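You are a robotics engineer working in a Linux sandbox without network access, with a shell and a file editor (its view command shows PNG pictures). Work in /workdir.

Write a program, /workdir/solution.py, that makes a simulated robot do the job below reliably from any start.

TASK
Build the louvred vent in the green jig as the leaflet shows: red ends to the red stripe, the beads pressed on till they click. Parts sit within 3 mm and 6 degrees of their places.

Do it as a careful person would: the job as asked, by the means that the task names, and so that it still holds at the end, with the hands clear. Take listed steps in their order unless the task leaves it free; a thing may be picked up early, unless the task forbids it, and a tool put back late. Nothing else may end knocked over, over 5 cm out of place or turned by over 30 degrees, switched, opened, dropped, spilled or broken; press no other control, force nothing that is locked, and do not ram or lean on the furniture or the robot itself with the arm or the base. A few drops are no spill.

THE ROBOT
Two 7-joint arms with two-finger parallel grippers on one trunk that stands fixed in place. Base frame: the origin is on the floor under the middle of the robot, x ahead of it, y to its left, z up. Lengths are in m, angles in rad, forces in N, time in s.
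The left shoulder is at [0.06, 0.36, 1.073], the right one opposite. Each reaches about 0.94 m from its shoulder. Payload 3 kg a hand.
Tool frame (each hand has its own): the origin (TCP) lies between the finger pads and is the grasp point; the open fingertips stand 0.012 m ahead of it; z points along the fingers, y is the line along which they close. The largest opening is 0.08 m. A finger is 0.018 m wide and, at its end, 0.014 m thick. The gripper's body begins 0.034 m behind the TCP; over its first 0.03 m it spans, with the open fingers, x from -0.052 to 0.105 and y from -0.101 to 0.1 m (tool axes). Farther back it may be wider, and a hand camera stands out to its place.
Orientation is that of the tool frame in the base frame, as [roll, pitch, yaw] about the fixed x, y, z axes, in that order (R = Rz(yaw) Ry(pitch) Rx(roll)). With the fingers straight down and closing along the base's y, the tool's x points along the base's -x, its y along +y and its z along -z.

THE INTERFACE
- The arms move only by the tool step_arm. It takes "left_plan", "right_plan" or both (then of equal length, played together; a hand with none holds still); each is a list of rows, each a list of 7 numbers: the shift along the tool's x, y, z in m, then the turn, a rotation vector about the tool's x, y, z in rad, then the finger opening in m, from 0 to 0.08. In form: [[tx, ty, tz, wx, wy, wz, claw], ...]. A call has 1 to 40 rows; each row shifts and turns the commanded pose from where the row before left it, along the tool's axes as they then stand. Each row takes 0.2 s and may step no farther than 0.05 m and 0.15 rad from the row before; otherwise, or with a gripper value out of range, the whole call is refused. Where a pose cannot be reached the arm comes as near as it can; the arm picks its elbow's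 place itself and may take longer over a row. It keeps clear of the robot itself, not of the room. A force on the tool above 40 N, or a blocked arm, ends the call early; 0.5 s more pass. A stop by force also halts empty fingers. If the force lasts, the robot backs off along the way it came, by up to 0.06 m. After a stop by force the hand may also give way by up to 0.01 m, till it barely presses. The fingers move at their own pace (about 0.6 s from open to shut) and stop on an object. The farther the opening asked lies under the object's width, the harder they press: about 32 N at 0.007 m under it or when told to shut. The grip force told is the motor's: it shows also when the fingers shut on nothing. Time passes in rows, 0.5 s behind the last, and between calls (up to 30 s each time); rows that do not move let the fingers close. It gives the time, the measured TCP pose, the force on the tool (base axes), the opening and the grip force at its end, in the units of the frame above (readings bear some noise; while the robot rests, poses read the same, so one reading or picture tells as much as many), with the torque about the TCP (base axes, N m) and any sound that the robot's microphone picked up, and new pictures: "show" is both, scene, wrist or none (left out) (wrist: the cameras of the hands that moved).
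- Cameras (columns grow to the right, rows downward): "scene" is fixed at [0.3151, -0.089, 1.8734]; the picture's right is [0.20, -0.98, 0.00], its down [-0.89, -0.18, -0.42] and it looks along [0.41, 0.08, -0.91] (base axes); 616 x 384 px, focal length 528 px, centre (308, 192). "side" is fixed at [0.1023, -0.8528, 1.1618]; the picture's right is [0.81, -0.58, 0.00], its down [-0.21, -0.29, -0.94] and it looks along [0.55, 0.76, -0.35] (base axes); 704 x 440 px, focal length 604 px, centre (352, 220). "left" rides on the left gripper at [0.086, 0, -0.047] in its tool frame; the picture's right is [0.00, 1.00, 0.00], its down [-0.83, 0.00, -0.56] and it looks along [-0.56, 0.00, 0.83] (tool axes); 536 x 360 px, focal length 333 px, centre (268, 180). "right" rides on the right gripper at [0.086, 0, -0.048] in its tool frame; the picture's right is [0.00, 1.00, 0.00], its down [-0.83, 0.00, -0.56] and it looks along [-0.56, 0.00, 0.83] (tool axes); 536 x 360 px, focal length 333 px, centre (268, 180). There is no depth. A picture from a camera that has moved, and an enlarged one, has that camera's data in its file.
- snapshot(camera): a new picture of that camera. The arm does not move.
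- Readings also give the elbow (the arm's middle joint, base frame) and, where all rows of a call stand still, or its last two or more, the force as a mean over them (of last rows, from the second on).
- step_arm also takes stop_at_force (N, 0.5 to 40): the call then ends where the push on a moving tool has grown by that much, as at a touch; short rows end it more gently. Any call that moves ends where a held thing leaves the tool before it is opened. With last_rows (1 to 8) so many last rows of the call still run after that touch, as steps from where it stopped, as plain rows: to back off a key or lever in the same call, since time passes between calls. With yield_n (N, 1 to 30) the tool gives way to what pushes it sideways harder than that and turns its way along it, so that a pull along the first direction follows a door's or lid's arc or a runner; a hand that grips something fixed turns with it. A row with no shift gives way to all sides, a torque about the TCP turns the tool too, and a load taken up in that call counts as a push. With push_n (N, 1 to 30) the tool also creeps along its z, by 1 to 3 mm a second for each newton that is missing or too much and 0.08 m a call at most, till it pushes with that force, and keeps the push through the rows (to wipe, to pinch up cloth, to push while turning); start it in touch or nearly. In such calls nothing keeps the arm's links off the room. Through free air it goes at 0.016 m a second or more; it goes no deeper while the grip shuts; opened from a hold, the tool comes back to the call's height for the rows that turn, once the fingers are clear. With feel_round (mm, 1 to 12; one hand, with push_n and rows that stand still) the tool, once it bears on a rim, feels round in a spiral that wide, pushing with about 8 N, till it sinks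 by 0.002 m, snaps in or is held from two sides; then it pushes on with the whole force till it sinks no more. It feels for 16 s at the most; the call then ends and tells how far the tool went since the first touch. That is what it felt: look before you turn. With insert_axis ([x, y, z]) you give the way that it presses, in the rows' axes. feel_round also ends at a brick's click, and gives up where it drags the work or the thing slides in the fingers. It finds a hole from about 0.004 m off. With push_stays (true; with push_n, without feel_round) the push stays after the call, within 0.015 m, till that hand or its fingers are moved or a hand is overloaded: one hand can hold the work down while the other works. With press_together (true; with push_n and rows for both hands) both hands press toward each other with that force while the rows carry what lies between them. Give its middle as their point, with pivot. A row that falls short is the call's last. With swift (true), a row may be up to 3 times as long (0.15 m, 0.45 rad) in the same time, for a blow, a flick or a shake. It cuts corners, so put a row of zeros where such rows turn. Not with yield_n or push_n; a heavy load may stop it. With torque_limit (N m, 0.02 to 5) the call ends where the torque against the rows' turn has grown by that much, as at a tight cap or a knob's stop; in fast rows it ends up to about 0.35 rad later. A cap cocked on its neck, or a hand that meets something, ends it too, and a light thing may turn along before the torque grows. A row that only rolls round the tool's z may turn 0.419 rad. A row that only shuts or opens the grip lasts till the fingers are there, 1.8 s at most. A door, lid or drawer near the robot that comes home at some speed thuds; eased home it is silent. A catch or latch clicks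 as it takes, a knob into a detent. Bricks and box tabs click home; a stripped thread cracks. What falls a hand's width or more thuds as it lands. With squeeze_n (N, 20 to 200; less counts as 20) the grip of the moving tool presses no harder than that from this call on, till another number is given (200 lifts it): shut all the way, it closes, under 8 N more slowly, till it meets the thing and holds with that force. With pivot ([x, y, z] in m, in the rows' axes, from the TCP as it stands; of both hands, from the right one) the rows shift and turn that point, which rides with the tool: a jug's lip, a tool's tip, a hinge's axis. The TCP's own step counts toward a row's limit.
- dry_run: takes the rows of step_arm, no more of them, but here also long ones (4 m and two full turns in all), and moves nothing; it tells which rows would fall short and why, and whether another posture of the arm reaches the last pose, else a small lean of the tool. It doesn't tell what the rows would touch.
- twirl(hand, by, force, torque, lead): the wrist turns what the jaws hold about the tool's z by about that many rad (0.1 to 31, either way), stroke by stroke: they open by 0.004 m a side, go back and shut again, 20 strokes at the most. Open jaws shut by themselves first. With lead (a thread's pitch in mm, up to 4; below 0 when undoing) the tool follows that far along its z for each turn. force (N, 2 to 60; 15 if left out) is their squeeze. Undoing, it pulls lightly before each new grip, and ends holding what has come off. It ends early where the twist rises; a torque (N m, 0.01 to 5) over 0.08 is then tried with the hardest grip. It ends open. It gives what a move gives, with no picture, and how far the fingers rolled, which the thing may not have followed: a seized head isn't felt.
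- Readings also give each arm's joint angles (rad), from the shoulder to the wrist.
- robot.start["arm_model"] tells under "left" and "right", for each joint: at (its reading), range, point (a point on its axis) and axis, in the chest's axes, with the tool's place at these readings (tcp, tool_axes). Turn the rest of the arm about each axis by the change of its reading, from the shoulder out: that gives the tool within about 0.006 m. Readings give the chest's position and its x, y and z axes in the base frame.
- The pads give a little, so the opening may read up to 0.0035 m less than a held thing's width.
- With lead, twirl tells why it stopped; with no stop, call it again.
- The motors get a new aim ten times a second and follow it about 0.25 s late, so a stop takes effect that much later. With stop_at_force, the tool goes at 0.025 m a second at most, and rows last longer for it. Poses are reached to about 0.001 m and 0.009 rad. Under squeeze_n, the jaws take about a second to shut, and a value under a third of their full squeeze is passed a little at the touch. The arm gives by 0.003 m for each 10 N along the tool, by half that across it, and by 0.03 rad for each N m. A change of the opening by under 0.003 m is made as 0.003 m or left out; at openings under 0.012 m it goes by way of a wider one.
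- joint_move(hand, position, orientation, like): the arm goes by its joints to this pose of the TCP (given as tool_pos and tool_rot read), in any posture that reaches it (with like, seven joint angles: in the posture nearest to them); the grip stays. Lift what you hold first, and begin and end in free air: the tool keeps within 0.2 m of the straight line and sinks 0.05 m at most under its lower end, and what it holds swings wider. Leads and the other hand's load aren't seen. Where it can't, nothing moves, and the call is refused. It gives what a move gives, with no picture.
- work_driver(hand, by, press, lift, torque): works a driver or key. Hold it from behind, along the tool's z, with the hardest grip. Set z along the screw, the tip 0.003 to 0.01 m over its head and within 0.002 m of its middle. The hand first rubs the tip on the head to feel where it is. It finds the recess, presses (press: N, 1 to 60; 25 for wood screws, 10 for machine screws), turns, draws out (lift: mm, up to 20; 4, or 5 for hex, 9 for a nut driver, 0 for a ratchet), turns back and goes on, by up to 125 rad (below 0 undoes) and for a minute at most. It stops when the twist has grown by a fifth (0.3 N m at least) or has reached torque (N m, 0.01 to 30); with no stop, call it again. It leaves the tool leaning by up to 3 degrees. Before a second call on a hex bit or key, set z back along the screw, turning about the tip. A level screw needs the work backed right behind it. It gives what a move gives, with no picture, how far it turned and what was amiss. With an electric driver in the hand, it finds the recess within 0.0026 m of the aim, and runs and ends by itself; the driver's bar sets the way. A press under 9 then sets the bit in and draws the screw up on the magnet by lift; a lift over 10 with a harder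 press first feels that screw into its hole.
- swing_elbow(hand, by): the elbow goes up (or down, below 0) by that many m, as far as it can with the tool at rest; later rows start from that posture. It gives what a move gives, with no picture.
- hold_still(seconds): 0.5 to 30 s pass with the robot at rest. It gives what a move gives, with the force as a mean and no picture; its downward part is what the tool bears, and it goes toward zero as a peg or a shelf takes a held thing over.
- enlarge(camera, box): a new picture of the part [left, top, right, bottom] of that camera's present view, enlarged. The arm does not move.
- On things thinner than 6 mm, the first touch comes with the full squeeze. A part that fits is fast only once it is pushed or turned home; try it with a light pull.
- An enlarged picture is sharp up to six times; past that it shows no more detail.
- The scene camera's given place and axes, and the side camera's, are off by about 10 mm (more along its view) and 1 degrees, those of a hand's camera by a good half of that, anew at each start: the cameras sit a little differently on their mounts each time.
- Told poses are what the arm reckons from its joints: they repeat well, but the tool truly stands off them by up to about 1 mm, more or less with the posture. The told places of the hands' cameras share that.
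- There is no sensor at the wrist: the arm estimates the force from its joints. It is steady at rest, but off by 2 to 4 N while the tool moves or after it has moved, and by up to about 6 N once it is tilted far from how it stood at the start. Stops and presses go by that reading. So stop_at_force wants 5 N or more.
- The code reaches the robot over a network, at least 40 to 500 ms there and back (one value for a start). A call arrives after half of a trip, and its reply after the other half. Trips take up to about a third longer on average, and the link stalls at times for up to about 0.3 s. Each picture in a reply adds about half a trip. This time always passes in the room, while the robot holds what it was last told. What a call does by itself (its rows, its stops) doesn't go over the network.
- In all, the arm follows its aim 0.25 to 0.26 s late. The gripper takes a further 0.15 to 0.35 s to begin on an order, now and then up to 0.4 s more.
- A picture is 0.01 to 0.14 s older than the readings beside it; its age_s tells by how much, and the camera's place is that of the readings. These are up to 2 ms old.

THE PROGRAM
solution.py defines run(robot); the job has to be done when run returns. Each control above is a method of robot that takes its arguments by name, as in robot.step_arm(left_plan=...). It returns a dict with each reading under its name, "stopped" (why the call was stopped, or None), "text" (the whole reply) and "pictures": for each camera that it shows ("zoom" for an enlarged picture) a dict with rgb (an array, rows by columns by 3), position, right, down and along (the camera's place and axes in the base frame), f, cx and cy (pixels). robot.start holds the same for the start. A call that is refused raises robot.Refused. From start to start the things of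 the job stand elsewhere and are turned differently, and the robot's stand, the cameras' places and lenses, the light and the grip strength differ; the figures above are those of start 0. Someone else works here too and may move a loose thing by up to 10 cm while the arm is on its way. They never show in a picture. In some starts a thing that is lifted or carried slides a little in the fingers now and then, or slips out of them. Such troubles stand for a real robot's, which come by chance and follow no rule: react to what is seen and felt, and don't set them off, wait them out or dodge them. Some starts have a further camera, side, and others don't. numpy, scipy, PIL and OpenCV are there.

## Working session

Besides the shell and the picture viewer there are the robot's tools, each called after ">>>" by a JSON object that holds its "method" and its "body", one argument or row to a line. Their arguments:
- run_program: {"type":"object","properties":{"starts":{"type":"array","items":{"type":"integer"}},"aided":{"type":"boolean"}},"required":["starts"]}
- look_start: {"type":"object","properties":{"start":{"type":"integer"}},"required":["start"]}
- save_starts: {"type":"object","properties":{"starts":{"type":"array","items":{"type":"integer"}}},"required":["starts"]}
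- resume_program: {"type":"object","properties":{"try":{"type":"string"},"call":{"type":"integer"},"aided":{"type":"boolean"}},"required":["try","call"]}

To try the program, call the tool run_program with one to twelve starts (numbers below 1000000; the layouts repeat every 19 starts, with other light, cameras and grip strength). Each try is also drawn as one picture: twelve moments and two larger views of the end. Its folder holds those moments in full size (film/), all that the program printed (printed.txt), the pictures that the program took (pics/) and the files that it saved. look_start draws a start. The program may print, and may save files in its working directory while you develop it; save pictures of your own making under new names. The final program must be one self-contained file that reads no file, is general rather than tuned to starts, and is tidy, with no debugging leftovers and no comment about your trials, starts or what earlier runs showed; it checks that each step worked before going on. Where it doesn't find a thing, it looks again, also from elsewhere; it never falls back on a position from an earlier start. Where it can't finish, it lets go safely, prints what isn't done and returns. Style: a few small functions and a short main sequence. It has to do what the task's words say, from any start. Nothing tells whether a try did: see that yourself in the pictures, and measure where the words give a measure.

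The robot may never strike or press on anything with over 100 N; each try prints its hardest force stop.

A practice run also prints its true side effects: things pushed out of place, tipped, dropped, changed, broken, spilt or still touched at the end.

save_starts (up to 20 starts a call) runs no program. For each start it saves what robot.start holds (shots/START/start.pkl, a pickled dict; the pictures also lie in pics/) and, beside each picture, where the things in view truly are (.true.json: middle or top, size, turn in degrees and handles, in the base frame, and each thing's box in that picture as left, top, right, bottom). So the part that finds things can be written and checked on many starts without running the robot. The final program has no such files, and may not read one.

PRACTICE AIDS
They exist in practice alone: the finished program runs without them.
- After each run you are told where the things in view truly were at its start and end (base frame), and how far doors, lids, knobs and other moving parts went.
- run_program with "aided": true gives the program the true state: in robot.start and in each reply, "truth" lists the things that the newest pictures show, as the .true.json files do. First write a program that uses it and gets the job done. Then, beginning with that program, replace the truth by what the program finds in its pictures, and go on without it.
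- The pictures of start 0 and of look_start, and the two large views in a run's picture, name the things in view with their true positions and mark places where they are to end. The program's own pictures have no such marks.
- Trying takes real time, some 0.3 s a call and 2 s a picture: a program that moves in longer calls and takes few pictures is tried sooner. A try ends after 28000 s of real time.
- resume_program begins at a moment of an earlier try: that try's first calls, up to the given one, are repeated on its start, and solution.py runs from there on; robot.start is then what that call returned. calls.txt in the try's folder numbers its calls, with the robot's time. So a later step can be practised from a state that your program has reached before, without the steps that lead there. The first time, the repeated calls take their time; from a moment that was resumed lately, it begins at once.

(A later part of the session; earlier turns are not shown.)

```bash
cd /workdir; cat src/a_geometry.py src/b_vision.py
```

```text
"""Builds the louvred vent in the green jig: stiles, end rails, slats, beads.

Lengths are in metres, angles in degrees unless they are part of a six-vector, poses are 4 x 4 matrices.
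A part's frame has x along its length, y through its sides and z up; the jig's x points away from the stripe.
"""
import collections
import contextlib
import copy
import functools
import itertools

import cv2
import numpy as np
from numpy.linalg import inv, norm
from scipy.spatial.transform import Rotation


class Trouble(Exception):
    """A step did not work."""


# ---------------------------------------------------------------- poses

def nudge(vector):
    """The pose (or poses) of a six-vector: a shift and a rotation vector."""
    vector = np.asarray(vector, float)
    pose = np.tile(np.eye(4), vector.shape[:-1] + (1, 1))
    pose[..., :3, :3] = Rotation.from_rotvec(vector[..., 3:]).as_matrix()
    pose[..., :3, 3] = vector[..., :3]
    return pose


def between(a, b):
    """The six-vector that leads from pose a to pose b, in a's axes."""
    step = inv(a) @ b
    return np.r_[step[:3, 3], Rotation.from_matrix(step[:3, :3]).as_rotvec()]


def shift(x=0.0, y=0.0, z=0.0):
    return nudge([x, y, z, 0, 0, 0])


def turn(axis, degrees):
    return nudge(np.eye(6)[3 + "xyz".index(axis)] * np.radians(degrees))


def frame(x, y, z, origin):
    pose = shift(*origin)
    pose[:3, :3] = Rotation.from_matrix(np.column_stack([x, y, z])).as_matrix()
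    return pose


def apply(pose, points):
    """Points (n x 3) carried by one pose or by each of many."""
    return points @ np.swapaxes(pose[..., :3, :3], -1, -2) + pose[..., None, :3, 3]


def unit(vector):
    return vector / norm(vector)


def heading(pose):
    return np.degrees(np.arctan2(pose[1, 0], pose[0, 0]))


def wrap(degrees):
    return (degrees + 180) % 360 - 180


DOWN = turn("y", 180)
FLIPS = [np.eye(4), turn("z", 180), turn("x", 180), turn("y", 180)]     # the turns that map a box onto itself
UP = np.array([0.0, 0.0, 1.0])


# ---------------------------------------------------------------- the parts

SLANT = 40.0                                    # of the grooves, from the vertical
GROOVES = 0.036 * (np.arange(6) - 2.5)         # where a slat's middle lies along the stile
LEVEL, FOOT = 0.026, 0.009                      # from the jig's middle up to a stile's, and down to the table
DADO, DOWEL, STILE_Y = 0.1341, 0.1, 0.0885
RACK = 0.006                                    # how high the slats stand in their rack,
RUNNERS, RUNNER = (-0.04, 0.04), np.array([0.007, 0.11, 0.012])     # and the place and half size of its rows of teeth


def outline(*points):
    return list(zip(points, points[1:] + points[:1]))


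def rectangle(x0, x1, y0, y1, z):
    return outline((x0, y0, z), (x1, y0, z), (x1, y1, z), (x0, y1, z))


def ring(x, y, z, radius):
    return outline(*[(x + radius * np.cos(a), y + radius * np.sin(a), z) for a in np.arange(8) * np.pi / 4])


def box_edges(x, y, z):
    posts = [((a, b, -z), (a, b, z)) for a in (-x, x) for b in (-y, y)]
    return rectangle(-x, x, -y, y, z) + rectangle(-x, x, -y, y, -z) + posts


def cut_up(lines, longest=0.012):
    """Lines as short pieces (n x 2 x 3)."""
    pieces = []
    for a, b in np.array(lines, float).reshape(-1, 2, 3):
        points = np.linspace(a, b, int(norm(b - a) / longest) + 2)
        pieces += zip(points, points[1:])
    return np.array(pieces).reshape(-1, 2, 3)


class Shape:
    """A box with marks on it, and `knobs`: further boxes (pose, half size) that stand out of it.

    It slides into its place from the height `entry`; `snug` tells whether that place has square walls at its ends
    and at its sides. `landmark` is how far from its middle something shows where along it a hand is.
    """

    def __init__(self, name, size, colour, entry=0.0, snug=(0, 0), landmark=0.0, marks=(), knobs=()):
        self.name, self.colour, self.half = name, colour, np.array(size) / 2
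        self.entry, self.snug, self.landmark, self.flips = entry, snug, landmark, FLIPS[:1 if knobs else 2]
        self.edges, self.pieces = cut_up(box_edges(*self.half), 0.02), cut_up(box_edges(*self.half) + list(marks))
        marked = np.arange(len(self.pieces)) >= len(cut_up(box_edges(*self.half)))
        self.kinds = {"edges": ~marked, "marks": marked, "across": np.ptp(self.pieces, axis=1).argmax(axis=1) > 0}
        self.boxes = [(shift(), self.half), *knobs]


def stile_shape(name, inward):
    """A stile whose grooves face the given side; its red end is at -x."""
    face, floor, top, slope = 0.011 * inward, 0.0029 * inward, 0.025, np.tan(np.radians(SLANT))
    marks = [((-0.143, -0.011, top), (-0.143, 0.011, top))]
    mouths = [(x + 0.021 * slope, 0.0058) for x in GROOVES] + [(-DADO, 0.0085), (DADO, 0.0085)]
    for x, half in mouths:
        marks += [((x - half, floor, top), (x + half, floor, top))]
        marks += [((x + s, face, top), (x + s, floor, top)) for s in (-half, half)]
    for x, side in itertools.product(GROOVES, (-0.0046, 0.0046)):
        marks += [((x + side - 0.02 * slope, face, -0.016), (x + side + 0.015 * slope, face, 0.019))]
    for x, side in itertools.product((-DADO, DADO), (-0.0085, 0.0085)):
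        marks += [((x + side, face, -top), (x + side, face, top))]
    dowels = [(shift(x, -0.004 * inward, 0.0295), (0.003, 0.003, 0.0045)) for x in (-DOWEL, DOWEL)]
    return Shape(name, (0.3, 0.022, 0.05), "wood", 0.008, (1, 1), 0.0, marks, dowels)


def jig_shape():
    marks = rectangle(-0.1514, 0.1514, -0.1, 0.1, 0.008) + rectangle(-0.1215, 0.1215, -0.0761, 0.0761, 0.008)
    marks += rectangle(-0.1652, -0.1539, -0.0997, 0.0997, 0.009)
    for x, y in itertools.product((-0.1, 0.1), (-0.05, 0.05)):
        marks += ring(x, y, 0.0095, 0.0042)
    return Shape("jig", (0.3364, 0.2338, 0.016), "green and red", marks=marks)


JIG = jig_shape()
STILES = NEAR_STILE, FAR_STILE = stile_shape("near stile", 1), stile_shape("far stile", -1)
RAIL = Shape("end rail", (0.169, 0.016, 0.05), "wood", 0.05, (1, 1), 0.0845)
SLAT = Shape("slat", (0.167, 0.0064, 0.047), "white", 0.055, (1, 0), 0.0835)
BEAD = Shape("bead", (0.3, 0.032, 0.013), "wood", 0.009, (0, 0), DOWEL + 0.004,
             ring(-DOWEL, 0, 0.0065, 0.0035) + ring(DOWEL, 0, 0.0065, 0.0035))
FINGERTIPS = Shape("fingertips", (0, 0, 0), "white", marks=[
    line for y in (-0.0522, 0.0522) for line in (
        *(((0.009, y + s, z), (0.009, y + s, z + 0.004)) for s in (-0.0025, 0.0025) for z in (-0.004, 0, 0.004)),
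        *(((0.009, y + s, 0.0106), (0.009, y + s + 0.002, 0.0106)) for s in (-0.002, 0)))])


# The leaflet's steps: each part's shape and its place in the jig.
STEPS = [(FAR_STILE, shift(0, STILE_Y, LEVEL)), (NEAR_STILE, shift(0, -STILE_Y, LEVEL)),
         *((RAIL, shift(x, 0, LEVEL) @ turn("z", 90)) for x in (-DADO, DADO)),
         *((SLAT, shift(x, 0, LEVEL + 0.004) @ turn("y", SLANT) @ turn("z", 90) @ shift(z=-0.0015))
           for x in GROOVES),
         *((BEAD, shift(0, side * (STILE_Y + 0.004), LEVEL + 0.0315)) for side in (1, -1))]


class Thing:
    """A part, or the jig, at its present pose."""

    def __init__(self, shape, pose):
        self.shape, self.pose, self.built_in = shape, pose, False

    def boxes(self):
        return [(self.pose @ place, half) for place, half in self.shape.boxes]


def boxes_of(things):
    return [box for thing in things for box in thing.boxes()]


def corners(boxes):
    signs = np.array(list(itertools.product((-1, 1), repeat=3)))
    return np.vstack([apply(pose, signs * half) for pose, half in boxes])


def gaps(poses, ours, theirs):
    """For each pose, the least gap between our boxes, carried by it, and theirs; below zero where they overlap."""
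    (places, halves), (other_places, other_halves) = (map(np.array, zip(*boxes)) for boxes in (ours, theirs))
    relative = (inv(other_places) @ (poses[:, None] @ places)[:, :, None])[..., :3, :]

    def apart(along, axes, half, other_half):
        return (along[..., 3:] - along[..., :3] @ half[..., None] - axes @ other_half[..., None])[..., 0].max(axis=-1)

    result = apart(np.abs(relative), np.eye(3), halves[:, None], other_halves)
    close = _, one, other = np.nonzero(result < 0.02)
    own = np.swapaxes(relative[close][..., :3], 1, 2)
    axes = np.concatenate([own, *(np.cross(own, axis) for axis in np.eye(3))], axis=1) + 1e-9
    axes /= norm(axes, axis=2, keepdims=True)
    slanted = apart(np.abs(axes @ relative[close]), np.abs(axes), halves[one], other_halves[other])
    result[close] = np.maximum(result[close], slanted)
    return result.min(axis=(1, 2), initial=1)


def gap(ours, theirs):
    return gaps(np.eye(4)[None], ours, theirs)[0]


def hidden(eye, points, boxes):
    """Which points lie behind one of the boxes."""
    poses, halves = map(np.array, zip(*boxes))
    local, halves = apply(inv(poses), np.vstack([eye, points])), halves[:, None] - 0.0003
    way = local[:, 1:] - local[:, :1] + 1e-12
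    a, b = (-halves - local[:, :1]) / way, (halves - local[:, :1]) / way
    enter, leave = np.minimum(a, b).max(axis=2), np.maximum(a, b).min(axis=2)
    return ((enter < leave) & (enter < 1) & (enter > 0)).any(axis=0)

# ---------------------------------------------------------------- pictures

CONTRAST = np.array([[0.33, 0.33, 0.33], [1.5, -1.5, 0], [0, 0.7, -0.7]], np.float32)   # light and two hues
FIXED = 1e-7
STEADY = np.array([0.0007] * 3 + [0.002] * 3)       # how far a hand's camera may be from its told pose,
UNSURE = np.array([0.002] * 3 + [0.003] * 3)        # and how far in a posture that was not calibrated


def ramp(value, low, high):
    return np.clip((value - low) / (high - low), 0, 1)


class Camera:
    """What is learnt about a camera: its offset on the mount, and the table's hue in its pictures."""

    def __init__(self):
        self.mount, self.table_hue = np.zeros(6), None


class View:
    """A picture and where it was taken. `blockers` are the robot's boxes at that time."""

    def __init__(self, picture, camera, blockers):
        self.camera, self.blockers, self.offset = camera, blockers, np.zeros(6)
        self.told = frame(*(picture[key] for key in ("right", "down", "along", "position")))
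        self.f, self.centre = picture["f"], np.array([picture["cx"], picture["cy"]]) - 0.5
        rgb = picture["rgb"].astype(np.float32)
        self.size = np.array(rgb.shape[1::-1])
        self.tones = cv2.GaussianBlur(rgb, (0, 0), 0.5) @ CONTRAST.T
        self.noise = np.median(norm(np.diff(self.tones, axis=1), axis=2))
        self.hue = -np.diff(np.log(cv2.GaussianBlur(rgb, (0, 0), 0.8) + 4), axis=2)
        self.maps = {}

    @property
    def pose(self):
        return self.told @ nudge(self.camera.mount + self.offset)

    def project(self, points):
        local = (points - self.pose[:3, 3]) @ self.pose[:3, :3]
        return self.centre + self.f * local[..., :2] / np.maximum(local[..., 2:], 1e-3)

    def depth(self, points):
        return np.maximum((points - self.pose[:3, 3]) @ self.pose[:3, 2], 1e-3)

    def rays(self, pixels):
        return np.c_[(pixels - self.centre) / self.f, np.ones(len(pixels))] @ self.pose[:3, :3].T

    def inside(self, pixels, border=0):
        return ((pixels >= border) & (pixels <= self.size - 1 - border)).all(axis=-1)

    def sample(self, image, pixels):
        column, row = np.clip(np.rint(pixels), 0, self.size - 1).astype(int).T
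        return np.swapaxes(image[row, column], 0, 1) if pixels.ndim == 3 else image[row, column]

    def colour(self, name):
        """For each pixel, how well it matches a colour."""
        a, b = np.moveaxis(self.hue - self.camera.table_hue, 2, 0)
        red = ramp(a - b, 0.3, 0.55)
        return {"wood": ramp(a, 0.14, 0.28), "red": red, "green and red": ramp(-a, 0.15, 0.27) + red,
                "white": ramp(-a - b, 0.08, 0.22) * ramp(a, -0.32, -0.22)}[name]

    def evidence(self, name):
        """For each pixel: whether it is in plain view, its match with a colour, and the edge tensor there."""
        if name not in self.maps:
            light = cv2.GaussianBlur(self.tones[..., :1], (0, 0), 3)[..., None] + 25
            du, dv = (cv2.Sobel(self.tones, -1, *way) / (8 * light) for way in ((1, 0), (0, 1)))
            tensor = np.dstack([(p * q).sum(axis=2) for p, q in ((du, du), (du, dv), (dv, dv))])
            plain = np.ones(self.size[::-1], np.uint8)
            for pose, half in self.blockers:
                points = apply(inv(self.pose) @ pose, cut_up(box_edges(*half)).reshape(-1, 3))
                points = points[points[:, 2] > 0.02]
                if len(points):
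                    pixels = self.centre + self.f * points[:, :2] / points[:, 2:]
                    cv2.fillConvexPoly(plain, cv2.convexHull(pixels.astype(np.int32)), 0)
            plain[[0, -1]] = plain[:, [0, -1]] = 0
            self.maps[name] = np.dstack([plain, self.colour(name), cv2.GaussianBlur(tensor, (0, 0), 1.2)])
        return self.maps[name]


# ---------------------------------------------------------------- fitting shapes to pictures

def likeness(shape, poses, views):
    """For each pose, from 0 to 1: the shape's colour fills it and ends at its edges, which are sharp."""
    ends, inner = shape.edges.reshape(-1, 3), shape.edges.mean(axis=1) * (1 - 0.0015 / shape.half)
    weight = np.where(np.ptp(shape.edges[..., 0], axis=1) > 0, 0.06 / shape.half[0], 1)
    total, count = np.zeros(len(poses)), np.zeros(len(poses))
    for view in views:
        evidence = view.evidence(shape.colour)
        pixels = view.project(apply(poses, ends))
        middle, along = (pixels[:, 1::2] + pixels[:, ::2]) / 2, pixels[:, 1::2] - pixels[:, ::2]
        normal = along[..., ::-1] * (1, -1) / (norm(along, axis=2, keepdims=True) + 1e-6)
        (u, v), (plain, _, uu, uv, vv) = np.moveaxis(normal, 2, 0), np.moveaxis(view.sample(evidence, middle), 2, 0)
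        sharp = np.tanh(np.sqrt(np.abs(uu * u * u + 2 * uv * u * v + vv * v * v)) / 0.06)
        within, one, two = (view.sample(evidence[..., 1], at)
                            for at in (view.project(apply(poses, inner)), middle + 4 * normal, middle - 4 * normal))
        total += plain * (within * (0.4 + 0.3 * sharp) + 0.3 * np.abs(one - two)) @ weight
        count += plain @ weight
    return total / (count + 0.1 * weight.sum())


def slack(thing, normal, metres, degrees, firm=(0.0005, 0.15)):
    """How far a thing may be from its pose when it can slide and turn in the plane with this normal."""
    bound = np.abs(normal @ thing.pose[:3, :3]) > 0.7
    return np.r_[np.where(bound, firm[0], metres), np.radians(np.where(bound, degrees, firm[1]))]


def search(thing, views, spread):
    """Moves a thing to the pose nearby that looks most like it."""
    random = np.random.default_rng(0)
    for scale, count in ((1, 1500), (0.5, 500), (0.3, 300), (0.2, 300), (0.1, 300), (0.05, 300)):
        steps = np.vstack([np.zeros(6), random.normal(size=(count, 6)) * spread * scale])
        poses = thing.pose @ nudge(steps)
        thing.pose = poses[likeness(thing.shape, poses, views).argmax()]


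def seen_edges(view, thing, boxes, reach):
    """The thing's pieces in plain view: index, normal in the picture, offset of the edge found there, its weight.

    Offsets count in grains, which are pixels, or 0.4 mm on things that are very near.
    """
    points = apply(thing.pose, thing.shape.pieces.reshape(-1, 3)).reshape(-1, 2, 3)
    points = np.stack([0.85 * points[:, 0] + 0.15 * points[:, 1], 0.15 * points[:, 0] + 0.85 * points[:, 1]], axis=1)
    pixels, grain = view.project(points), np.maximum(0.0004 * view.f / view.depth(points.mean(axis=1)), 1)
    length = norm(pixels[:, 1] - pixels[:, 0], axis=1)
    index = np.flatnonzero(view.inside(pixels, 4).all(axis=1) & (length > 1.2))
    index = index[~hidden(view.pose[:3, 3], points[index].reshape(-1, 3), boxes).reshape(-1, 2).any(axis=1)]
    if not len(index):
        return index, np.zeros((0, 2)), np.zeros(0), np.zeros(0)
    pixels, length, grain = pixels[index], length[index], grain[index, None]
    along = (pixels[:, 1] - pixels[:, 0]) / length[:, None]
    normal = along[:, ::-1] * (1, -1)
    offsets = np.arange(-reach - 1, reach + 1.1, 0.5)
    grid = np.linspace(pixels[:, 0], pixels[:, 1], 7, axis=1)[:, :, None]
    grid = (grid + offsets[:, None] * (normal * grain)[:, None, None]).reshape(len(index), -1, 2).astype(np.float32)
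    profile = cv2.remap(view.tones, grid, None, cv2.INTER_CUBIC, borderMode=cv2.BORDER_REPLICATE)
    profile = profile.reshape(len(index), 7, -1, 3).mean(axis=1)
    slope = np.maximum(norm(profile[:, 2:] - profile[:, :-2], axis=2) - 0.8 * view.noise, 0)
    slope /= profile[..., 0].mean(axis=1, keepdims=True) + 25
    before, here, after, offsets = slope[:, :-2], slope[:, 1:-1], slope[:, 2:], offsets[2:-2]
    peaks = here * (here >= before) * (here > after)
    best = (np.arange(len(index)), (np.sqrt(peaks) * np.exp(-(offsets / reach) ** 2)).argmax(axis=1))
    bend = np.minimum(before[best] - 2 * here[best] + after[best], -1e-6)
    found = offsets[best[1]] + np.clip(0.25 * (before[best] - after[best]) / bend, -0.25, 0.25)
    apart = pixels.mean(axis=1)[:, None] - pixels.mean(axis=1)
    beside = (np.abs((apart * normal).sum(axis=2)) < 3 * grain) & (np.abs((apart * along).sum(axis=2)) < 0.7 * length)
    crowded = (beside & (np.abs(normal @ normal.T) > 0.9)).sum(axis=0) > 1
    return index, normal / grain, found, ramp(peaks[best], 0.003, 0.04) * np.where(crowded, 0.3, 1)


def edge_equations(view, thing, boxes, reach):
    """The offsets of a thing's edges, their weights, and how they change with the thing's and the camera's pose."""
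    index, normal, found, weight = seen_edges(view, thing, boxes, reach)
    middles, relative = thing.shape.pieces[index].mean(axis=1), inv(view.pose) @ thing.pose
    local = apply(relative, middles)
    depth = local[:, 2:]
    by_point = view.f / depth * np.c_[normal, -(normal * local[:, :2]).sum(axis=1, keepdims=True) / depth]
    own = by_point @ relative[:3, :3]
    noise = np.hypot(0.25 * reach, 0.0002 * norm(by_point[:, :2], axis=1))
    weight = weight / (noise ** 2 * (1 + (found / noise) ** 2))
    return found, weight, np.c_[own, np.cross(middles, own)], -np.c_[by_point, np.cross(local, by_point)]


def fit(views, free, known=(), others=(), wobble=STEADY, mount=None, reaches=(6, 5, 4, 3, 2, 2, 2)):
    """Lays edges onto the pictures by moving the `free` things (thing: slack), the views and the cameras' mounts.

    The edges of `known` things count but stay where they are; `others` only hide what is behind them.
    """
    cameras = [] if mount is None else [views[0].camera]
    columns = {item: slice(6 * i, 6 * i + 6) for i, item in enumerate([*free, *views, *cameras])}
    spreads = [*free.values()] + [wobble] * len(views) + [mount] * len(cameras)
    stiffness = 1 / np.concatenate([np.ones(6) * spread for spread in spreads]) ** 2
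    state = np.concatenate([np.zeros(6 * len(free)), *(view.offset for view in views), np.zeros(6 * len(cameras))])
    for reach in reaches:
        matrix, pull = np.diag(stiffness), -stiffness * state
        boxes = boxes_of({*free, *known, *others})
        for view, thing in itertools.product(views, [*free, *(thing for thing in known if thing not in free)]):
            found, weight, by_thing, by_camera = edge_equations(view, thing, boxes + view.blockers, reach)
            rows = np.zeros((len(found), len(state)))
            for item in [view, *cameras]:
                rows[:, columns[item]] = by_camera
            if thing in free:
                rows[:, columns[thing]] = by_thing
            matrix += rows.T @ (rows * weight[:, None])
            pull += rows.T @ (found * weight)
        change = np.linalg.solve(matrix, pull)
        state += change
        for thing in free:
            thing.pose = thing.pose @ nudge(change[columns[thing]])
        for view in views:
            view.offset = view.offset + change[columns[view]]
        for camera in cameras:
            camera.mount = camera.mount + change[columns[camera]]


def matches(thing, view, others=(), faint=0.2, within=1.1):
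    """For each of a thing's pieces, from 0 to 1, whether the picture shows it; nan where it is hidden."""
    index, _, found, weight = seen_edges(view, thing, boxes_of({thing, *others}) + view.blockers, 3)
    result = np.full(len(thing.shape.pieces), np.nan)
    middles = thing.shape.pieces[index].mean(axis=1)
    inset = np.maximum(2.5 * view.depth(apply(thing.pose, middles)) / view.f, 0.0013)[:, None]
    inner = view.project(apply(thing.pose, middles * np.maximum(1 - inset / thing.shape.half, 0)))
    coloured = thing.shape.kinds["marks"][index] | (view.sample(view.evidence(thing.shape.colour)[..., 1], inner) > 0.3)
    result[index] = (np.abs(found) < within) * ramp(weight, 0.15, faint) * coloured
    return result


def support(thing, views, others=(), kind="edges", faint=0.2, doubt=2):
    """The share of a thing's visible pieces of one kind that the pictures bear out; `faint` edges count in full."""
    met = np.array([matches(thing, view, others, faint)[thing.shape.kinds[kind]] for view in views])
    return np.nansum(met) / (np.isfinite(met).sum() + doubt)


def sweep(thing, views, reach, others):
    """Slides a thing along its length to where the edges across it fit best."""
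    ways = np.linspace(-reach, reach, 2 * int(reach / 0.0006) + 1)
    scores = [support(Thing(thing.shape, thing.pose @ shift(way)), views, others, "across", 1) for way in ways]
    thing.pose = thing.pose @ shift(ways[(scores * (1 - 0.3 * (ways / reach) ** 2) + 0.03 * (ways == 0)).argmax()])


def refine(thing, views, spread, others):
    """Fits a thing that is near its pose. Returns the support of its edges, and that of the lines across it."""
    fit(views, {thing: spread}, others=others, wobble=FIXED)
    if len(views) == 1:
        sweep(thing, views, min(4 * spread[0], 0.015), others)
        fit(views, {thing: spread}, others=others, wobble=FIXED, reaches=(3, 2, 2))
    across = np.array([matches(thing, view, others, 0.5)[thing.shape.kinds["across"]] for view in views])
    return support(thing, views, others), 1 - np.nansum(1 - across) / max(np.isfinite(across).sum(), 1)


def locate(thing, views, spread, others=(), wider=1):
    """Fits a thing where it is expected and, if that fits badly, where a `wider` search leads. Returns the support."""
    expected, results = thing.pose, []
    for searched, limits in ((False, spread), (True, spread * wider)):
        thing.pose = expected
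        if searched:
            search(thing, views, limits)
        score, across = refine(thing, views, limits, others)
        results.append((score + across / 2 - 0.08 * searched, score, thing.pose))
        if score > 0.72 and across > 0.7 and likeness(thing.shape, thing.pose[None], views)[0] > 0.55 * (len(views) > 1):
            break
    _, score, thing.pose = max(results, key=lambda result: result[0])
    return score


def settle_view(view, known, others, wobble):
    """Finds where a picture was really taken, by the known things in it."""
    results = []
    for reaches in ((4, 3, 2, 2), (12, 10, 8, 6, 4, 3, 2, 2)):
        view.offset = np.zeros(6)
        fit([view], {}, known, others, wobble, reaches=reaches)
        results.append((sum(support(thing, [view], [*known, *others], kind, doubt=10)
                            for thing in known for kind in ("edges", "marks")), view.offset))
    before, view.offset = view.told @ nudge(view.camera.mount), max(results, key=lambda result: result[0])[1]
    view.told, view.offset = view.pose @ inv(before) @ view.told, np.zeros(6)


def spot_jig(view):
    """The jig's rough pose: a green rectangle of its proportions with red at one end. None if there is none."""
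    a, b = np.moveaxis(view.hue, 2, 0)
    red = a - b > 0.55
    mask = cv2.morphologyEx(((b - a > 0.24) | red).astype(np.uint8), cv2.MORPH_CLOSE, np.ones((3, 3)))
    mask = cv2.morphologyEx(mask, cv2.MORPH_OPEN, np.ones((5, 5)))

    def level(pixels):
        rays = view.rays(pixels)
        return (rays[:, :2] / np.maximum(-rays[:, 2:], 0.05)).astype(np.float32)

    for contour in sorted(cv2.findContours(mask, cv2.RETR_EXTERNAL, cv2.CHAIN_APPROX_NONE)[0], key=len, reverse=True):
        stripe = np.argwhere(red & (cv2.drawContours(0 * mask, [contour], 0, 1, -1) > 0))[:, ::-1]
        border = level(contour[:, 0])
        middle, sides, angle = cv2.minAreaRect(border)
        if len(stripe) < 12 or min(sides) == 0 or cv2.contourArea(border) < 0.8 * np.prod(sides):
            continue
        if abs(min(sides) / max(sides) - JIG.half[1] / JIG.half[0]) < 0.08:
            depth = np.sqrt(4 * JIG.half[0] * JIG.half[1] / np.prod(sides))
            pose = shift(*view.pose[:3, 3] + depth * np.r_[middle, -1]) @ turn("z", angle + 90 * (sides[0] < sides[1]))
            return pose @ turn("z", 180 * ((np.median(level(stripe), axis=0) - middle) @ pose[:2, 0] > 0))
    return None
```

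```bash
cd /workdir; cat src/c_motion.py src/d_finding.py
```

```text
# ---------------------------------------------------------------- the hands

WIDE = 0.08
TOUCH = 7                   # newtons
FULL_STRETCH = 0.714        # from the shoulder to the wrist, with the elbow still a little bent
LENS = shift(0.086, 0, -0.047) @ turn("y", -34.2)       # z is the hand camera's line of sight
BODY = [((-0.021, 0.021), (-0.094, 0.094), (-0.11, -0.034)), ((-0.023, 0.023), (-0.101, 0.101), (-0.11, -0.044)),
        ((-0.052, -0.02), (-0.018, 0.018), (-0.086, -0.047)), ((0.07, 0.108), (-0.015, 0.015), (-0.086, -0.046)),
        ((-0.055, 0.055), (-0.055, 0.055), (-0.3, -0.11))]
FINGER = [(0.009, 0.0145, (-0.006, 0.012)), (0.0105, 0.02, (-0.014, -0.006)), (0.0105, 0.026, (-0.034, -0.014))]


@functools.lru_cache
def hand_shape(opening):
    fingers = [((-wide, wide), (side * opening / 2, side * (opening / 2 + thick)), span)
               for wide, thick, span in FINGER for side in (-1, 1)]
    return [(shift(*limits.mean(axis=1)), np.ptp(limits, axis=1) / 2) for limits in np.array(fingers + BODY)]


def hand_boxes(pose, opening):
    """The boxes of the fingers, then those of the body."""
    return [(pose @ place, half) for place, half in hand_shape(round(float(opening), 4))]


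def viewing(target, distance, yaw, lean):
    """The tool pose whose camera looks at a point; with lean 34 it looks straight down."""
    return shift(*target) @ turn("z", yaw) @ turn("y", lean) @ DOWN @ turn("y", -34.2) @ shift(z=-distance) @ inv(LENS)


class Hand:
    def __init__(self, cell, name):
        self.cell, self.name, self.side = cell, name, 1 if name == "left" else -1
        start = cell.robot.start
        self.shoulder = np.add(start["chest position"], start["arm_model"][name]["point"][0])
        self.camera, self.aim, self.opening = Camera(), self.pose, WIDE
        self.load, self.grip, self.grip_known, self.error = None, None, False, shift()

    def reading(self, key):
        return np.array(self.cell.reply[f"{self.name}_{key}"])

    @property
    def pose(self):
        pose = shift(*self.reading("tool_pos"))
        pose[:3, :3] = Rotation.from_euler("xyz", self.reading("tool_rot")).as_matrix()
        return pose

    def boxes(self):
        return hand_boxes(self.pose, self.reading("finger_gap"))

    def holds(self, part, grip):
        return -0.004 < self.reading("finger_gap") - width(part.shape, grip) < 0.003

    def wrist(self, pose):
        """The stretch of the arm at tool poses, and how far the last joint is from the middle of its range."""
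        x, y, z = apply(inv(pose), self.shoulder[None])[..., 0, :].T
        return np.hypot(np.hypot(x, y) - 0.088, z + 0.207), wrap(np.degrees(np.arctan2(y, x)) + 45 * self.side)

    def strain(self, pose):
        """The price of tool poses for this arm; endless where it does not reach them."""
        stretch, twist = self.wrist(pose)
        price = (np.maximum(stretch - 0.67, 0) / 0.045) ** 2 + (twist / 160) ** 6
        return np.where((stretch <= FULL_STRETCH) & (np.abs(twist) < 150) & (pose[..., 2, 2] < -0.5), price, np.inf)

    def drawn_in(self, pose, stretch=FULL_STRETCH + 0.003):
        """The pose, moved towards the shoulder till the arm reaches it."""
        while self.wrist(pose)[0] > stretch:
            pose = shift(*0.003 * unit(self.shoulder[:2] - pose[:2, 3])) @ pose
        return pose

    def path(self, start, end, pace):
        """Poses along a straight line, turning the way that the wrist allows."""
        def split(pose):
            axis = np.cross((0, 0, -1), pose[:3, 2])
            tilt = np.r_[0, 0, 0, axis / (norm(axis) + 1e-12) * np.arccos(np.clip(-pose[2, 2], -1, 1))]
            yaw = heading(nudge(-tilt) @ pose @ DOWN)
            away = pose[:2, 3] - self.shoulder[:2]
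            expected = np.degrees(np.arctan2(away[1], away[0])) + self.wrist(pose)[1] - 45 * self.side
            return np.r_[pose[:3, 3], tilt[3:], np.radians(expected + wrap(yaw - expected))]

        a, b = split(start), split(end)
        count = int(max(norm((b - a)[:3]) / pace, norm((b - a)[3:]) / min(0.12, 8 * pace))) + 1
        return [self.drawn_in(shift(*v[:3]) @ nudge([0, 0, 0, *v[3:6]]) @ turn("z", np.degrees(v[6])) @ DOWN)
                for v in np.linspace(a, b, count + 1)[1:]]

    def play(self, *targets, opening=None, pace=0.04, rest=0, **options):
        """Goes through the targets. Tells whether something stopped the hand."""
        self.opening = self.opening if opening is None else opening
        poses = [self.aim]
        for target in targets:
            poses += self.path(poses[-1], target, pace)
        rows = [[*between(a, b).tolist(), float(self.opening)] for a, b in zip(poses, poses[1:] + poses[-1:] * rest)]
        for first in range(0, len(rows), 40):
            reply = self.cell.call("step_arm", **{f"{self.name}_plan": rows[first:first + 40]}, **options)
            if reply["stopped"] or "out of reach" in reply["text"]:
                self.aim = self.pose
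                if "lies on the row's line" in reply["text"]:
                    line = [a @ nudge(share * between(a, b))
                            for a, b in zip(poses, poses[1:]) for share in np.linspace(0, 1, 21)]
                    self.aim = min(line, key=lambda pose: norm((pose - self.aim)[:3, 3]), default=self.aim)
                return True
        self.aim = poses[-1]
        return False

    def reach(self, *targets, within=0.003, **options):
        """Goes through free air to the last target and comes to rest there. Tells whether the arm got there."""
        for _ in range(3):
            self.play(*targets, rest=2, **options)
            if self.cell.reply["stopped"]:
                raise Trouble(f"the {self.name} hand was {self.cell.reply['stopped']}")
            error = between(self.pose, self.drawn_in(targets[-1]))
            if np.abs(error[:3]).max() < 0.4 * within and np.abs(error[3:]).max() < 3 * within:
                break
            self.aim, targets = self.pose, targets[-1:]
            if norm(error[:3]) > 0.03:
                break
        return norm(error[:3]) < within and norm(error[3:]) < 10 * within

    def move(self, *targets, **options):
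        if not self.reach(*targets, **options):
            raise Trouble(f"the {self.name} hand falls short")

    def way_to(self, target):
        """The corners of a way to the target that runs above everything on the table."""
        def raised(pose):
            boxes = hand_boxes(pose, self.opening)
            if self.load:
                boxes += [(pose @ inv(self.grip), self.load.shape.half)]
            return shift(z=max(0, top + 0.022 - corners(boxes)[:, 2].min())) @ pose

        resting = [part for part in self.cell.parts if all(part is not hand.load for hand in self.cell.hands)]
        top = max([self.cell.table + 0.068] + [corners(part.boxes())[:, 2].max() for part in resting])
        height = max(raised(pose)[2, 3] for pose in self.path(self.aim, target, 0.1))
        return [shift(z=max(0, height - pose[2, 3])) @ pose for pose in (self.aim, target)] + [target]

    def unwind(self):
        """Rises high and lets the arm take its natural posture there, with the elbow over the line to the hand."""
        pose = self.drawn_in(shift(z=max(0, self.cell.table + 0.3 - self.aim[2, 3])) @ self.aim, 0.7)
        self.reach(pose)
        away, joints = pose[:2, 3] - self.shoulder[:2], self.reading("joint angles")
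        last = np.radians(self.side * self.wrist(pose)[1] - 45)
        like = [-self.side * np.arctan2(away[1], away[0]), 0.4, 0, joints[3], 0, joints[5], last]
        with contextlib.suppress(self.cell.robot.Refused):
            self.cell.call("joint_move", hand=self.name, position=pose[:3, 3].tolist(), like=np.array(like).tolist(),
                           orientation=Rotation.from_matrix(pose[:3, :3]).as_euler("xyz").tolist())
        self.aim = self.pose

    def travel(self, target, **options):
        """Goes over everything to the target. An arm that winds its shoulder up on the way is unwound."""
        for _ in range(2):
            if self.reach(*self.way_to(target), **options) and abs(self.reading("joint angles")[0]) < 2:
                return
            self.unwind()
        self.move(*self.way_to(target), **options)

    def park(self, backing=0.0):
        """Goes out of the way, after `backing` straight out of where it is."""
        pose = shift(0.66, 0.54 * self.side, self.cell.table + 0.26) @ DOWN
        if norm(between(self.aim, pose)) > 0.02:
            if backing:
                self.feel(self.aim @ shift(z=-backing), force=15)
            self.travel(pose)

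    def feel(self, *targets, force=TOUCH, pace=0.004):
        """Goes through the targets till it touches something. Returns how far it ends from the last one."""
        self.play(*targets, pace=pace, stop_at_force=force)
        return norm(between(self.pose, targets[-1])[:3])

    def set_fingers(self, opening):
        self.play(opening=opening, rest=3)

    def look(self, points=None):
        """A picture from this hand, enlarged to the given points."""
        blockers = self.boxes()[:-len(BODY)] + self.cell.other(self).boxes()
        return self.cell.picture(self.name, self.camera, blockers, self.pose @ LENS @ turn("z", 90), points)

    def look_from(self, target, distance, yaw, lean):
        """A picture of the target from about this direction; yaw counts outward for either hand."""
        self.travel(self.drawn_in(viewing(target, distance, yaw * self.side, lean), 0.7), opening=WIDE, within=0.05)
        return self.look()


class Cell:
    """The robot and what it knows of the table."""

    def __init__(self, robot):
        self.robot, self.reply = robot, robot.start
        self.hands = self.left, self.right = Hand(self, "left"), Hand(self, "right")
        self.jig, self.parts, self.lost, self.cleared, self.rack = None, [], [], [], []
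        self.overhead, self.clicks = Camera(), 0
        self.table = min(hand.pose[2, 3] for hand in self.hands) - 0.25

    def other(self, hand):
        return self.right if hand is self.left else self.left

    def things(self, but=None):
        return [thing for thing in [self.jig, *self.parts] if thing is not but]

    def built(self):
        return [part for part in self.parts if part.built_in]

    def loose(self, shape):
        return [part for part in self.parts if part.shape is shape and not part.built_in]

    def call(self, control, **arguments):
        self.reply = getattr(self.robot, control)(**arguments)
        log_call(self, control, arguments) #DEV
        self.clicks += any(word in str(self.reply.get("heard")) for word in ("snap", "click"))
        for hand in self.hands:
            if hand.load:
                hand.load.pose = hand.pose @ inv(hand.grip)
            if hand.load and not hand.holds(hand.load, hand.grip):
                name, hand.load, hand.aim = hand.load.shape.name, None, hand.pose
                raise Trouble(f"the {name} slipped out of the {hand.name} hand")
        return self.reply

    def picture(self, name, camera, blockers, pose=None, points=None):
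        whole = self.robot.start["pictures"][name]
        size = np.array(whole["rgb"].shape[1::-1])
        if points is not None:
            local = apply(inv(pose @ nudge(camera.mount)), points)
            pixels = np.clip(size / 2 + whole["f"] * local[:, :2] / np.maximum(local[:, 2:], 0.01), 0, size)
            half = size * np.clip((np.ptp(pixels, axis=0) / size).max() / 2 + 0.03, 0.15, 0.5)
            middle = np.clip((pixels.min(axis=0) + pixels.max(axis=0)) / 2, half, size - half)
            if half[0] < 0.45 * size[0]:
                box = np.r_[middle - half, middle + half].round().astype(int).tolist()
                return View(self.robot.enlarge(camera=name, box=box)["pictures"]["zoom"], camera, blockers)
        return View(self.robot.snapshot(camera=name)["pictures"][name], camera, blockers)


# ---------------------------------------------------------------- finding things

def learn_hue(view, jig):
    """Takes the table's hue from round the jig."""
    points = cut_up(rectangle(-0.2, 0.2, -0.15, 0.15, -0.008), 0.005)[:, 0]
    pixels = view.project(apply(jig.pose, points))
    view.camera.table_hue = np.median(view.sample(view.hue, pixels[view.inside(pixels)]), axis=0)


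def redness(thing, views):
    """How red the end at the thing's -x is."""
    length, _, height = thing.shape.half
    points, seen = apply(thing.pose, np.linspace((0.004 - length, 0, height), (0.012 - length, 0, height), 9)), [0]
    for view in views:
        pixels = view.project(points)
        seen.append((view.inside(pixels) * view.sample(view.colour("red"), pixels)).mean())
    return max(seen)


def find_jig(cell):
    """Spots the jig from above, or else from the hands."""
    for hand in cell.hands:
        hand.park()
    pose = spot_jig(cell.picture("scene", cell.overhead, []))
    for ahead, hand in itertools.product((0.5, 0.62), cell.hands):
        if pose is None:
            hand.travel(shift(ahead, 0.1 * hand.side, cell.table + 0.38) @ DOWN)
            pose = spot_jig(hand.look())
            hand.park()
    if pose is None:
        raise Trouble("the jig is not in sight")
    cell.jig, cell.table = Thing(JIG, pose @ shift(z=-0.008)), pose[2, 3] - 0.016


def calibrate(cell, hand):
    """Looks at the jig from all round, to learn its pose and how the camera sits on the hand."""
    jig, views = cell.jig, []
    for yaw, lean, distance in ((0, 15, 0.4), (25, 0, 0.33), (-10, -15, 0.3), (-70, 25, 0.33), (-130, 10, 0.33),
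                                (-90, -10, 0.3)):
        view, seen = hand.look_from(jig.pose[:3, 3], distance, yaw, lean), Thing(JIG, jig.pose)
        if not views:
            spotted = spot_jig(view)
            seen.pose = jig.pose if spotted is None else spotted @ shift(z=-0.008)
            learn_hue(view, seen)
        locate(seen, [view], slack(seen, UP, 0.005, 0.7, (0.004, 0.4)) * (2 if len(views) < 2 else 1))
        if support(seen, [view], kind="marks") < 0.6:
            continue
        if views:
            seen.pose = seen.pose @ turn("z", 180 * (seen.pose[:3, 0] @ jig.pose[:3, 0] < 0))
        else:
            seen = max((Thing(JIG, seen.pose @ flip) for flip in FLIPS[:2]), key=lambda thing: redness(thing, [view]))
            jig.pose = shift(*seen.pose[:3, 3]) @ turn("z", heading(seen.pose))
        view.offset = between(view.pose, jig.pose @ inv(seen.pose) @ view.pose)
        views.append(view)
        fit(views, {jig: slack(jig, UP, 0.03, 3, (0.03, 1e-4))}, mount=[0.006] * 3 + [0.01] * 3, reaches=(3, 2, 2))
    if len(views) < 4:
        raise Trouble(f"the {hand.name} camera does not see the jig well")
    near, tips = hand.look(), Thing(FINGERTIPS, hand.pose)
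    near.blockers = []
    for reaches in ((9, 6, 4, 3, 2), (3, 2)):
        fit([near], {tips: [FIXED] * 3 + [0.004] * 3}, wobble=FIXED, mount=[0.004] * 3 + [FIXED] * 3, reaches=reaches)
        fit(views, {jig: slack(jig, UP, 0.03, 3, (0.03, 1e-4))}, mount=[FIXED] * 3 + [0.01] * 3, reaches=(3, 2, 2))
    cell.table = jig.pose[2, 3] - FOOT
    hand.park()


def survey(cell, again=0):
    """Pictures of the whole table; each time `again` grows they are taken from elsewhere."""
    views = []
    for hand in cell.hands:
        for ahead, aside, yaw, lean in ((0.1, 0.1, -15, 15), (0.13, 0.36, 0, 8), (-0.03, 0.38, 0, 25)):
            target = cell.jig.pose[:3, 3] + (ahead, (aside + 0.05 * again) * hand.side, 0)
            views.append(hand.look_from(target, 0.46, yaw - 30 * again, lean))
        hand.park()
    return views


def sightings(cell, shape, views, height, least):
    """Level poses at this height where the shape's colour runs all along it and no farther; near a lost part, if any."""
    step = 0.004
    grid = np.moveaxis(np.mgrid[-0.3:0.4:step, -0.75:0.75:step, 0:1], 0, 3)[:, :, 0] + cell.jig.pose[:3, 3]
    grid[..., 2] = cell.table + height
    seen, match = np.zeros((2, *grid.shape[:2]), np.float32)
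    for view in views:
        evidence = view.sample(view.evidence(shape.colour), view.project(grid))
        seen, match = seen + evidence[..., 0], match + evidence[..., 0] * evidence[..., 1]
    match, poses, size = match / np.maximum(seen, 1), [], int(shape.half[0] / step) - 1
    near = np.any([norm(grid[..., :2] - part.pose[:2, 3], axis=2) < 0.2 for part in cell.lost] or True, axis=0)

    def mean_along(yaw, steps):
        line = np.zeros((2 * size + 15, 2 * size + 15), np.float32)
        line[tuple(np.rint(size + 7 + np.outer(turn("z", yaw)[:2, 0], steps)).astype(int))] = 1
        return cv2.filter2D(match, -1, line / line.sum())

    for yaw in np.arange(0, 180, 2.5):
        beyond = np.maximum(*(mean_along(yaw, end * (size + np.arange(4, 8))) for end in (-1, 1)))
        middles = grid[near & (mean_along(yaw, np.arange(-size, size + 1)) > least) & (beyond < 0.75)]
        poses.append(nudge(np.c_[middles, 0 * middles]) @ turn("z", yaw))
    return np.concatenate(poses)


def lying(cell, shape, views, roll):
    """Poses in which the shape could rest on the table, with their scores and how far off they may be."""
    height = shape.half[1 if roll else 2]
    poses = sightings(cell, shape, views, 2 * height - 0.003, 0.85) @ shift(z=0.003 - height) @ turn("x", roll)
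    return poses, likeness(shape, poses, views), slack(Thing(shape, turn("x", roll)), UP, 0.005, 1.5, (0.003, 0.15))


def tumbled(cell, shape, views):
    """The same for a part that leans on something or lies on top of it."""
    random, views = np.random.default_rng(0), [copy.copy(view) for view in views]
    for view in views:
        view.maps = {}
        view.blockers = view.blockers + boxes_of(part for part in cell.parts if part.shape.colour == shape.colour)
    poses = np.concatenate([sightings(cell, shape, views, height, 0.65) for height in np.arange(0.01, 0.09, 0.015)])
    poses = random.permutation(np.repeat(poses, 20000 // (len(poses) + 1) + 1, axis=0))[:20000]
    for axis, reach in ((4, 0.35), (3, np.pi / 2)):
        poses = poses @ nudge(np.outer(random.uniform(-reach, reach, len(poses)), np.eye(6)[axis]))
    return poses, likeness(shape, poses, views), np.array([0.01, 0.006, 0.006, 0.35, 0.08, 0.08])


def identify(stile, views, others):
    """Tells which stile this is, and which way round, by its red end and its grooves."""
    guesses = [Thing(shape, stile.pose @ flip) for shape in STILES for flip in FLIPS]
    return max((guess for guess in guesses if guess.pose[2, 2] > -0.5),
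               key=lambda guess: redness(guess, views) + support(guess, views, others, "marks"))


def leans(cell, thing):
    return gap(thing.boxes(), boxes_of(cell.things()) + cell.rack) < 0.005


def lay_level(cell, thing, views):
    """Sets a part that rests on the table, or in the rack, exactly there. Tells whether it does."""
    face, up = upper_face(thing)
    racked = thing.shape is SLAT and face % 2 == 0 and (not cell.rack or gap(thing.boxes(), cell.rack) < 0)
    level = cell.table + thing.shape.half[2 - face % 2] + RACK * racked
    if up[2] < (0.997 if leans(cell, thing) else 0.9) or abs(thing.pose[2, 3] - level) > 0.005:
        return False
    thing.pose = shift(*thing.pose[:2, 3], level) @ turn("z", heading(thing.pose)) @ turn("x", -90 * face)
    fit(views, {thing: slack(thing, UP, 0.002, 0.5, (FIXED, 0.1))}, others=cell.things(), wobble=FIXED, reaches=(3, 2))
    return True


def detect(cell, shape, views, roll):
    """Adds the missing parts of this shape that the pictures show: at this roll on the table, or, with none, anyhow."""
    poses, scores, spread = tumbled(cell, shape, views) if roll is None else lying(cell, shape, views, roll)
    tried = list(cell.parts)
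    for _ in range(missing(cell, shape) + 4):
        while tried:
            thing = tried.pop()
            scores[(np.abs(apply(inv(thing.pose), poses[:, :3, 3])) < thing.shape.half + 0.008).all(axis=1)] = 0
        if not missing(cell, shape) or scores.max(initial=0) < 0.4:
            break
        thing, others = Thing(shape, poses[scores.argmax()]), cell.things()
        scores[scores.argmax()] = 0
        score = locate(thing, views, spread, others, np.array([3, 1, 1, 1, 1, 1]))
        score += likeness(shape, thing.pose[None], views)[0]
        tried.append(thing)
        DEBUG and print('   ', shape.name, roll, len(poses), fmt(thing.pose), '%.2f' % score, 'gap %.1f' % (1000 * gap(thing.boxes(), boxes_of(others)))) #DEV
        twice = any(norm(between(other.pose, thing.pose)[:3]) < 0.012 for other in cell.parts)
        if score < 1.38 or twice or gap(thing.boxes(), boxes_of(others)) < -0.012:
            continue
        if lay_level(cell, thing, views) or roll is None and leans(cell, thing):
            thing.pose = thing.pose @ turn("x", 180 * (thing.pose[2, 2] < 0))
            cell.parts.append(identify(thing, views, others) if shape in STILES else thing)


def missing(cell, shape):
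    """How many parts of this shape's size are not known."""
    return sum((step.half == shape.half).all() for step, _ in STEPS) - sum(
        (part.shape.half == shape.half).all() for part in cell.parts)


def take_stock(cell, again=0):
    """Finds all parts that are not built in. While one is missing it looks from other places."""
    for more in range(3):
        views = survey(cell, (again + more) % 3)
        gone = [part for part in cell.parts if not part.built_in
                and min(refine(part, views, slack(part, UP, 0.002, 0.5, (FIXED, 0.1)), cell.things(part))) < 0.55]
        cell.parts, cell.lost = [part for part in cell.parts if part not in gone], cell.lost + gone
        for roll, shape in itertools.product((None, 0, 90) if cell.lost else (0, 90), (NEAR_STILE, BEAD, RAIL, SLAT)):
            if missing(cell, shape):
                detect(cell, shape, views, roll)
        [dpic('survey', view, cell.things(), cell) for view in views if again + more] #DEV
        dlog('parts', len(cell.parts), [(p.shape.name, fmt(p.pose)) for p in cell.parts if again and not p.built_in], 'gone', len(gone)) #DEV
        if len(cell.parts) == len(STEPS):
            cell.lost = []
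            break
    slats = np.array([slat.pose for slat in cell.loose(SLAT)])
    if len(slats) == len(GROOVES) and not cell.rack:
        rack = shift(*np.median(slats[:, :2, 3], axis=0), cell.table + RUNNER[2]) @ turn("z", heading(slats[0]))
        cell.rack = [(rack @ shift(x), RUNNER) for x in RUNNERS]
```

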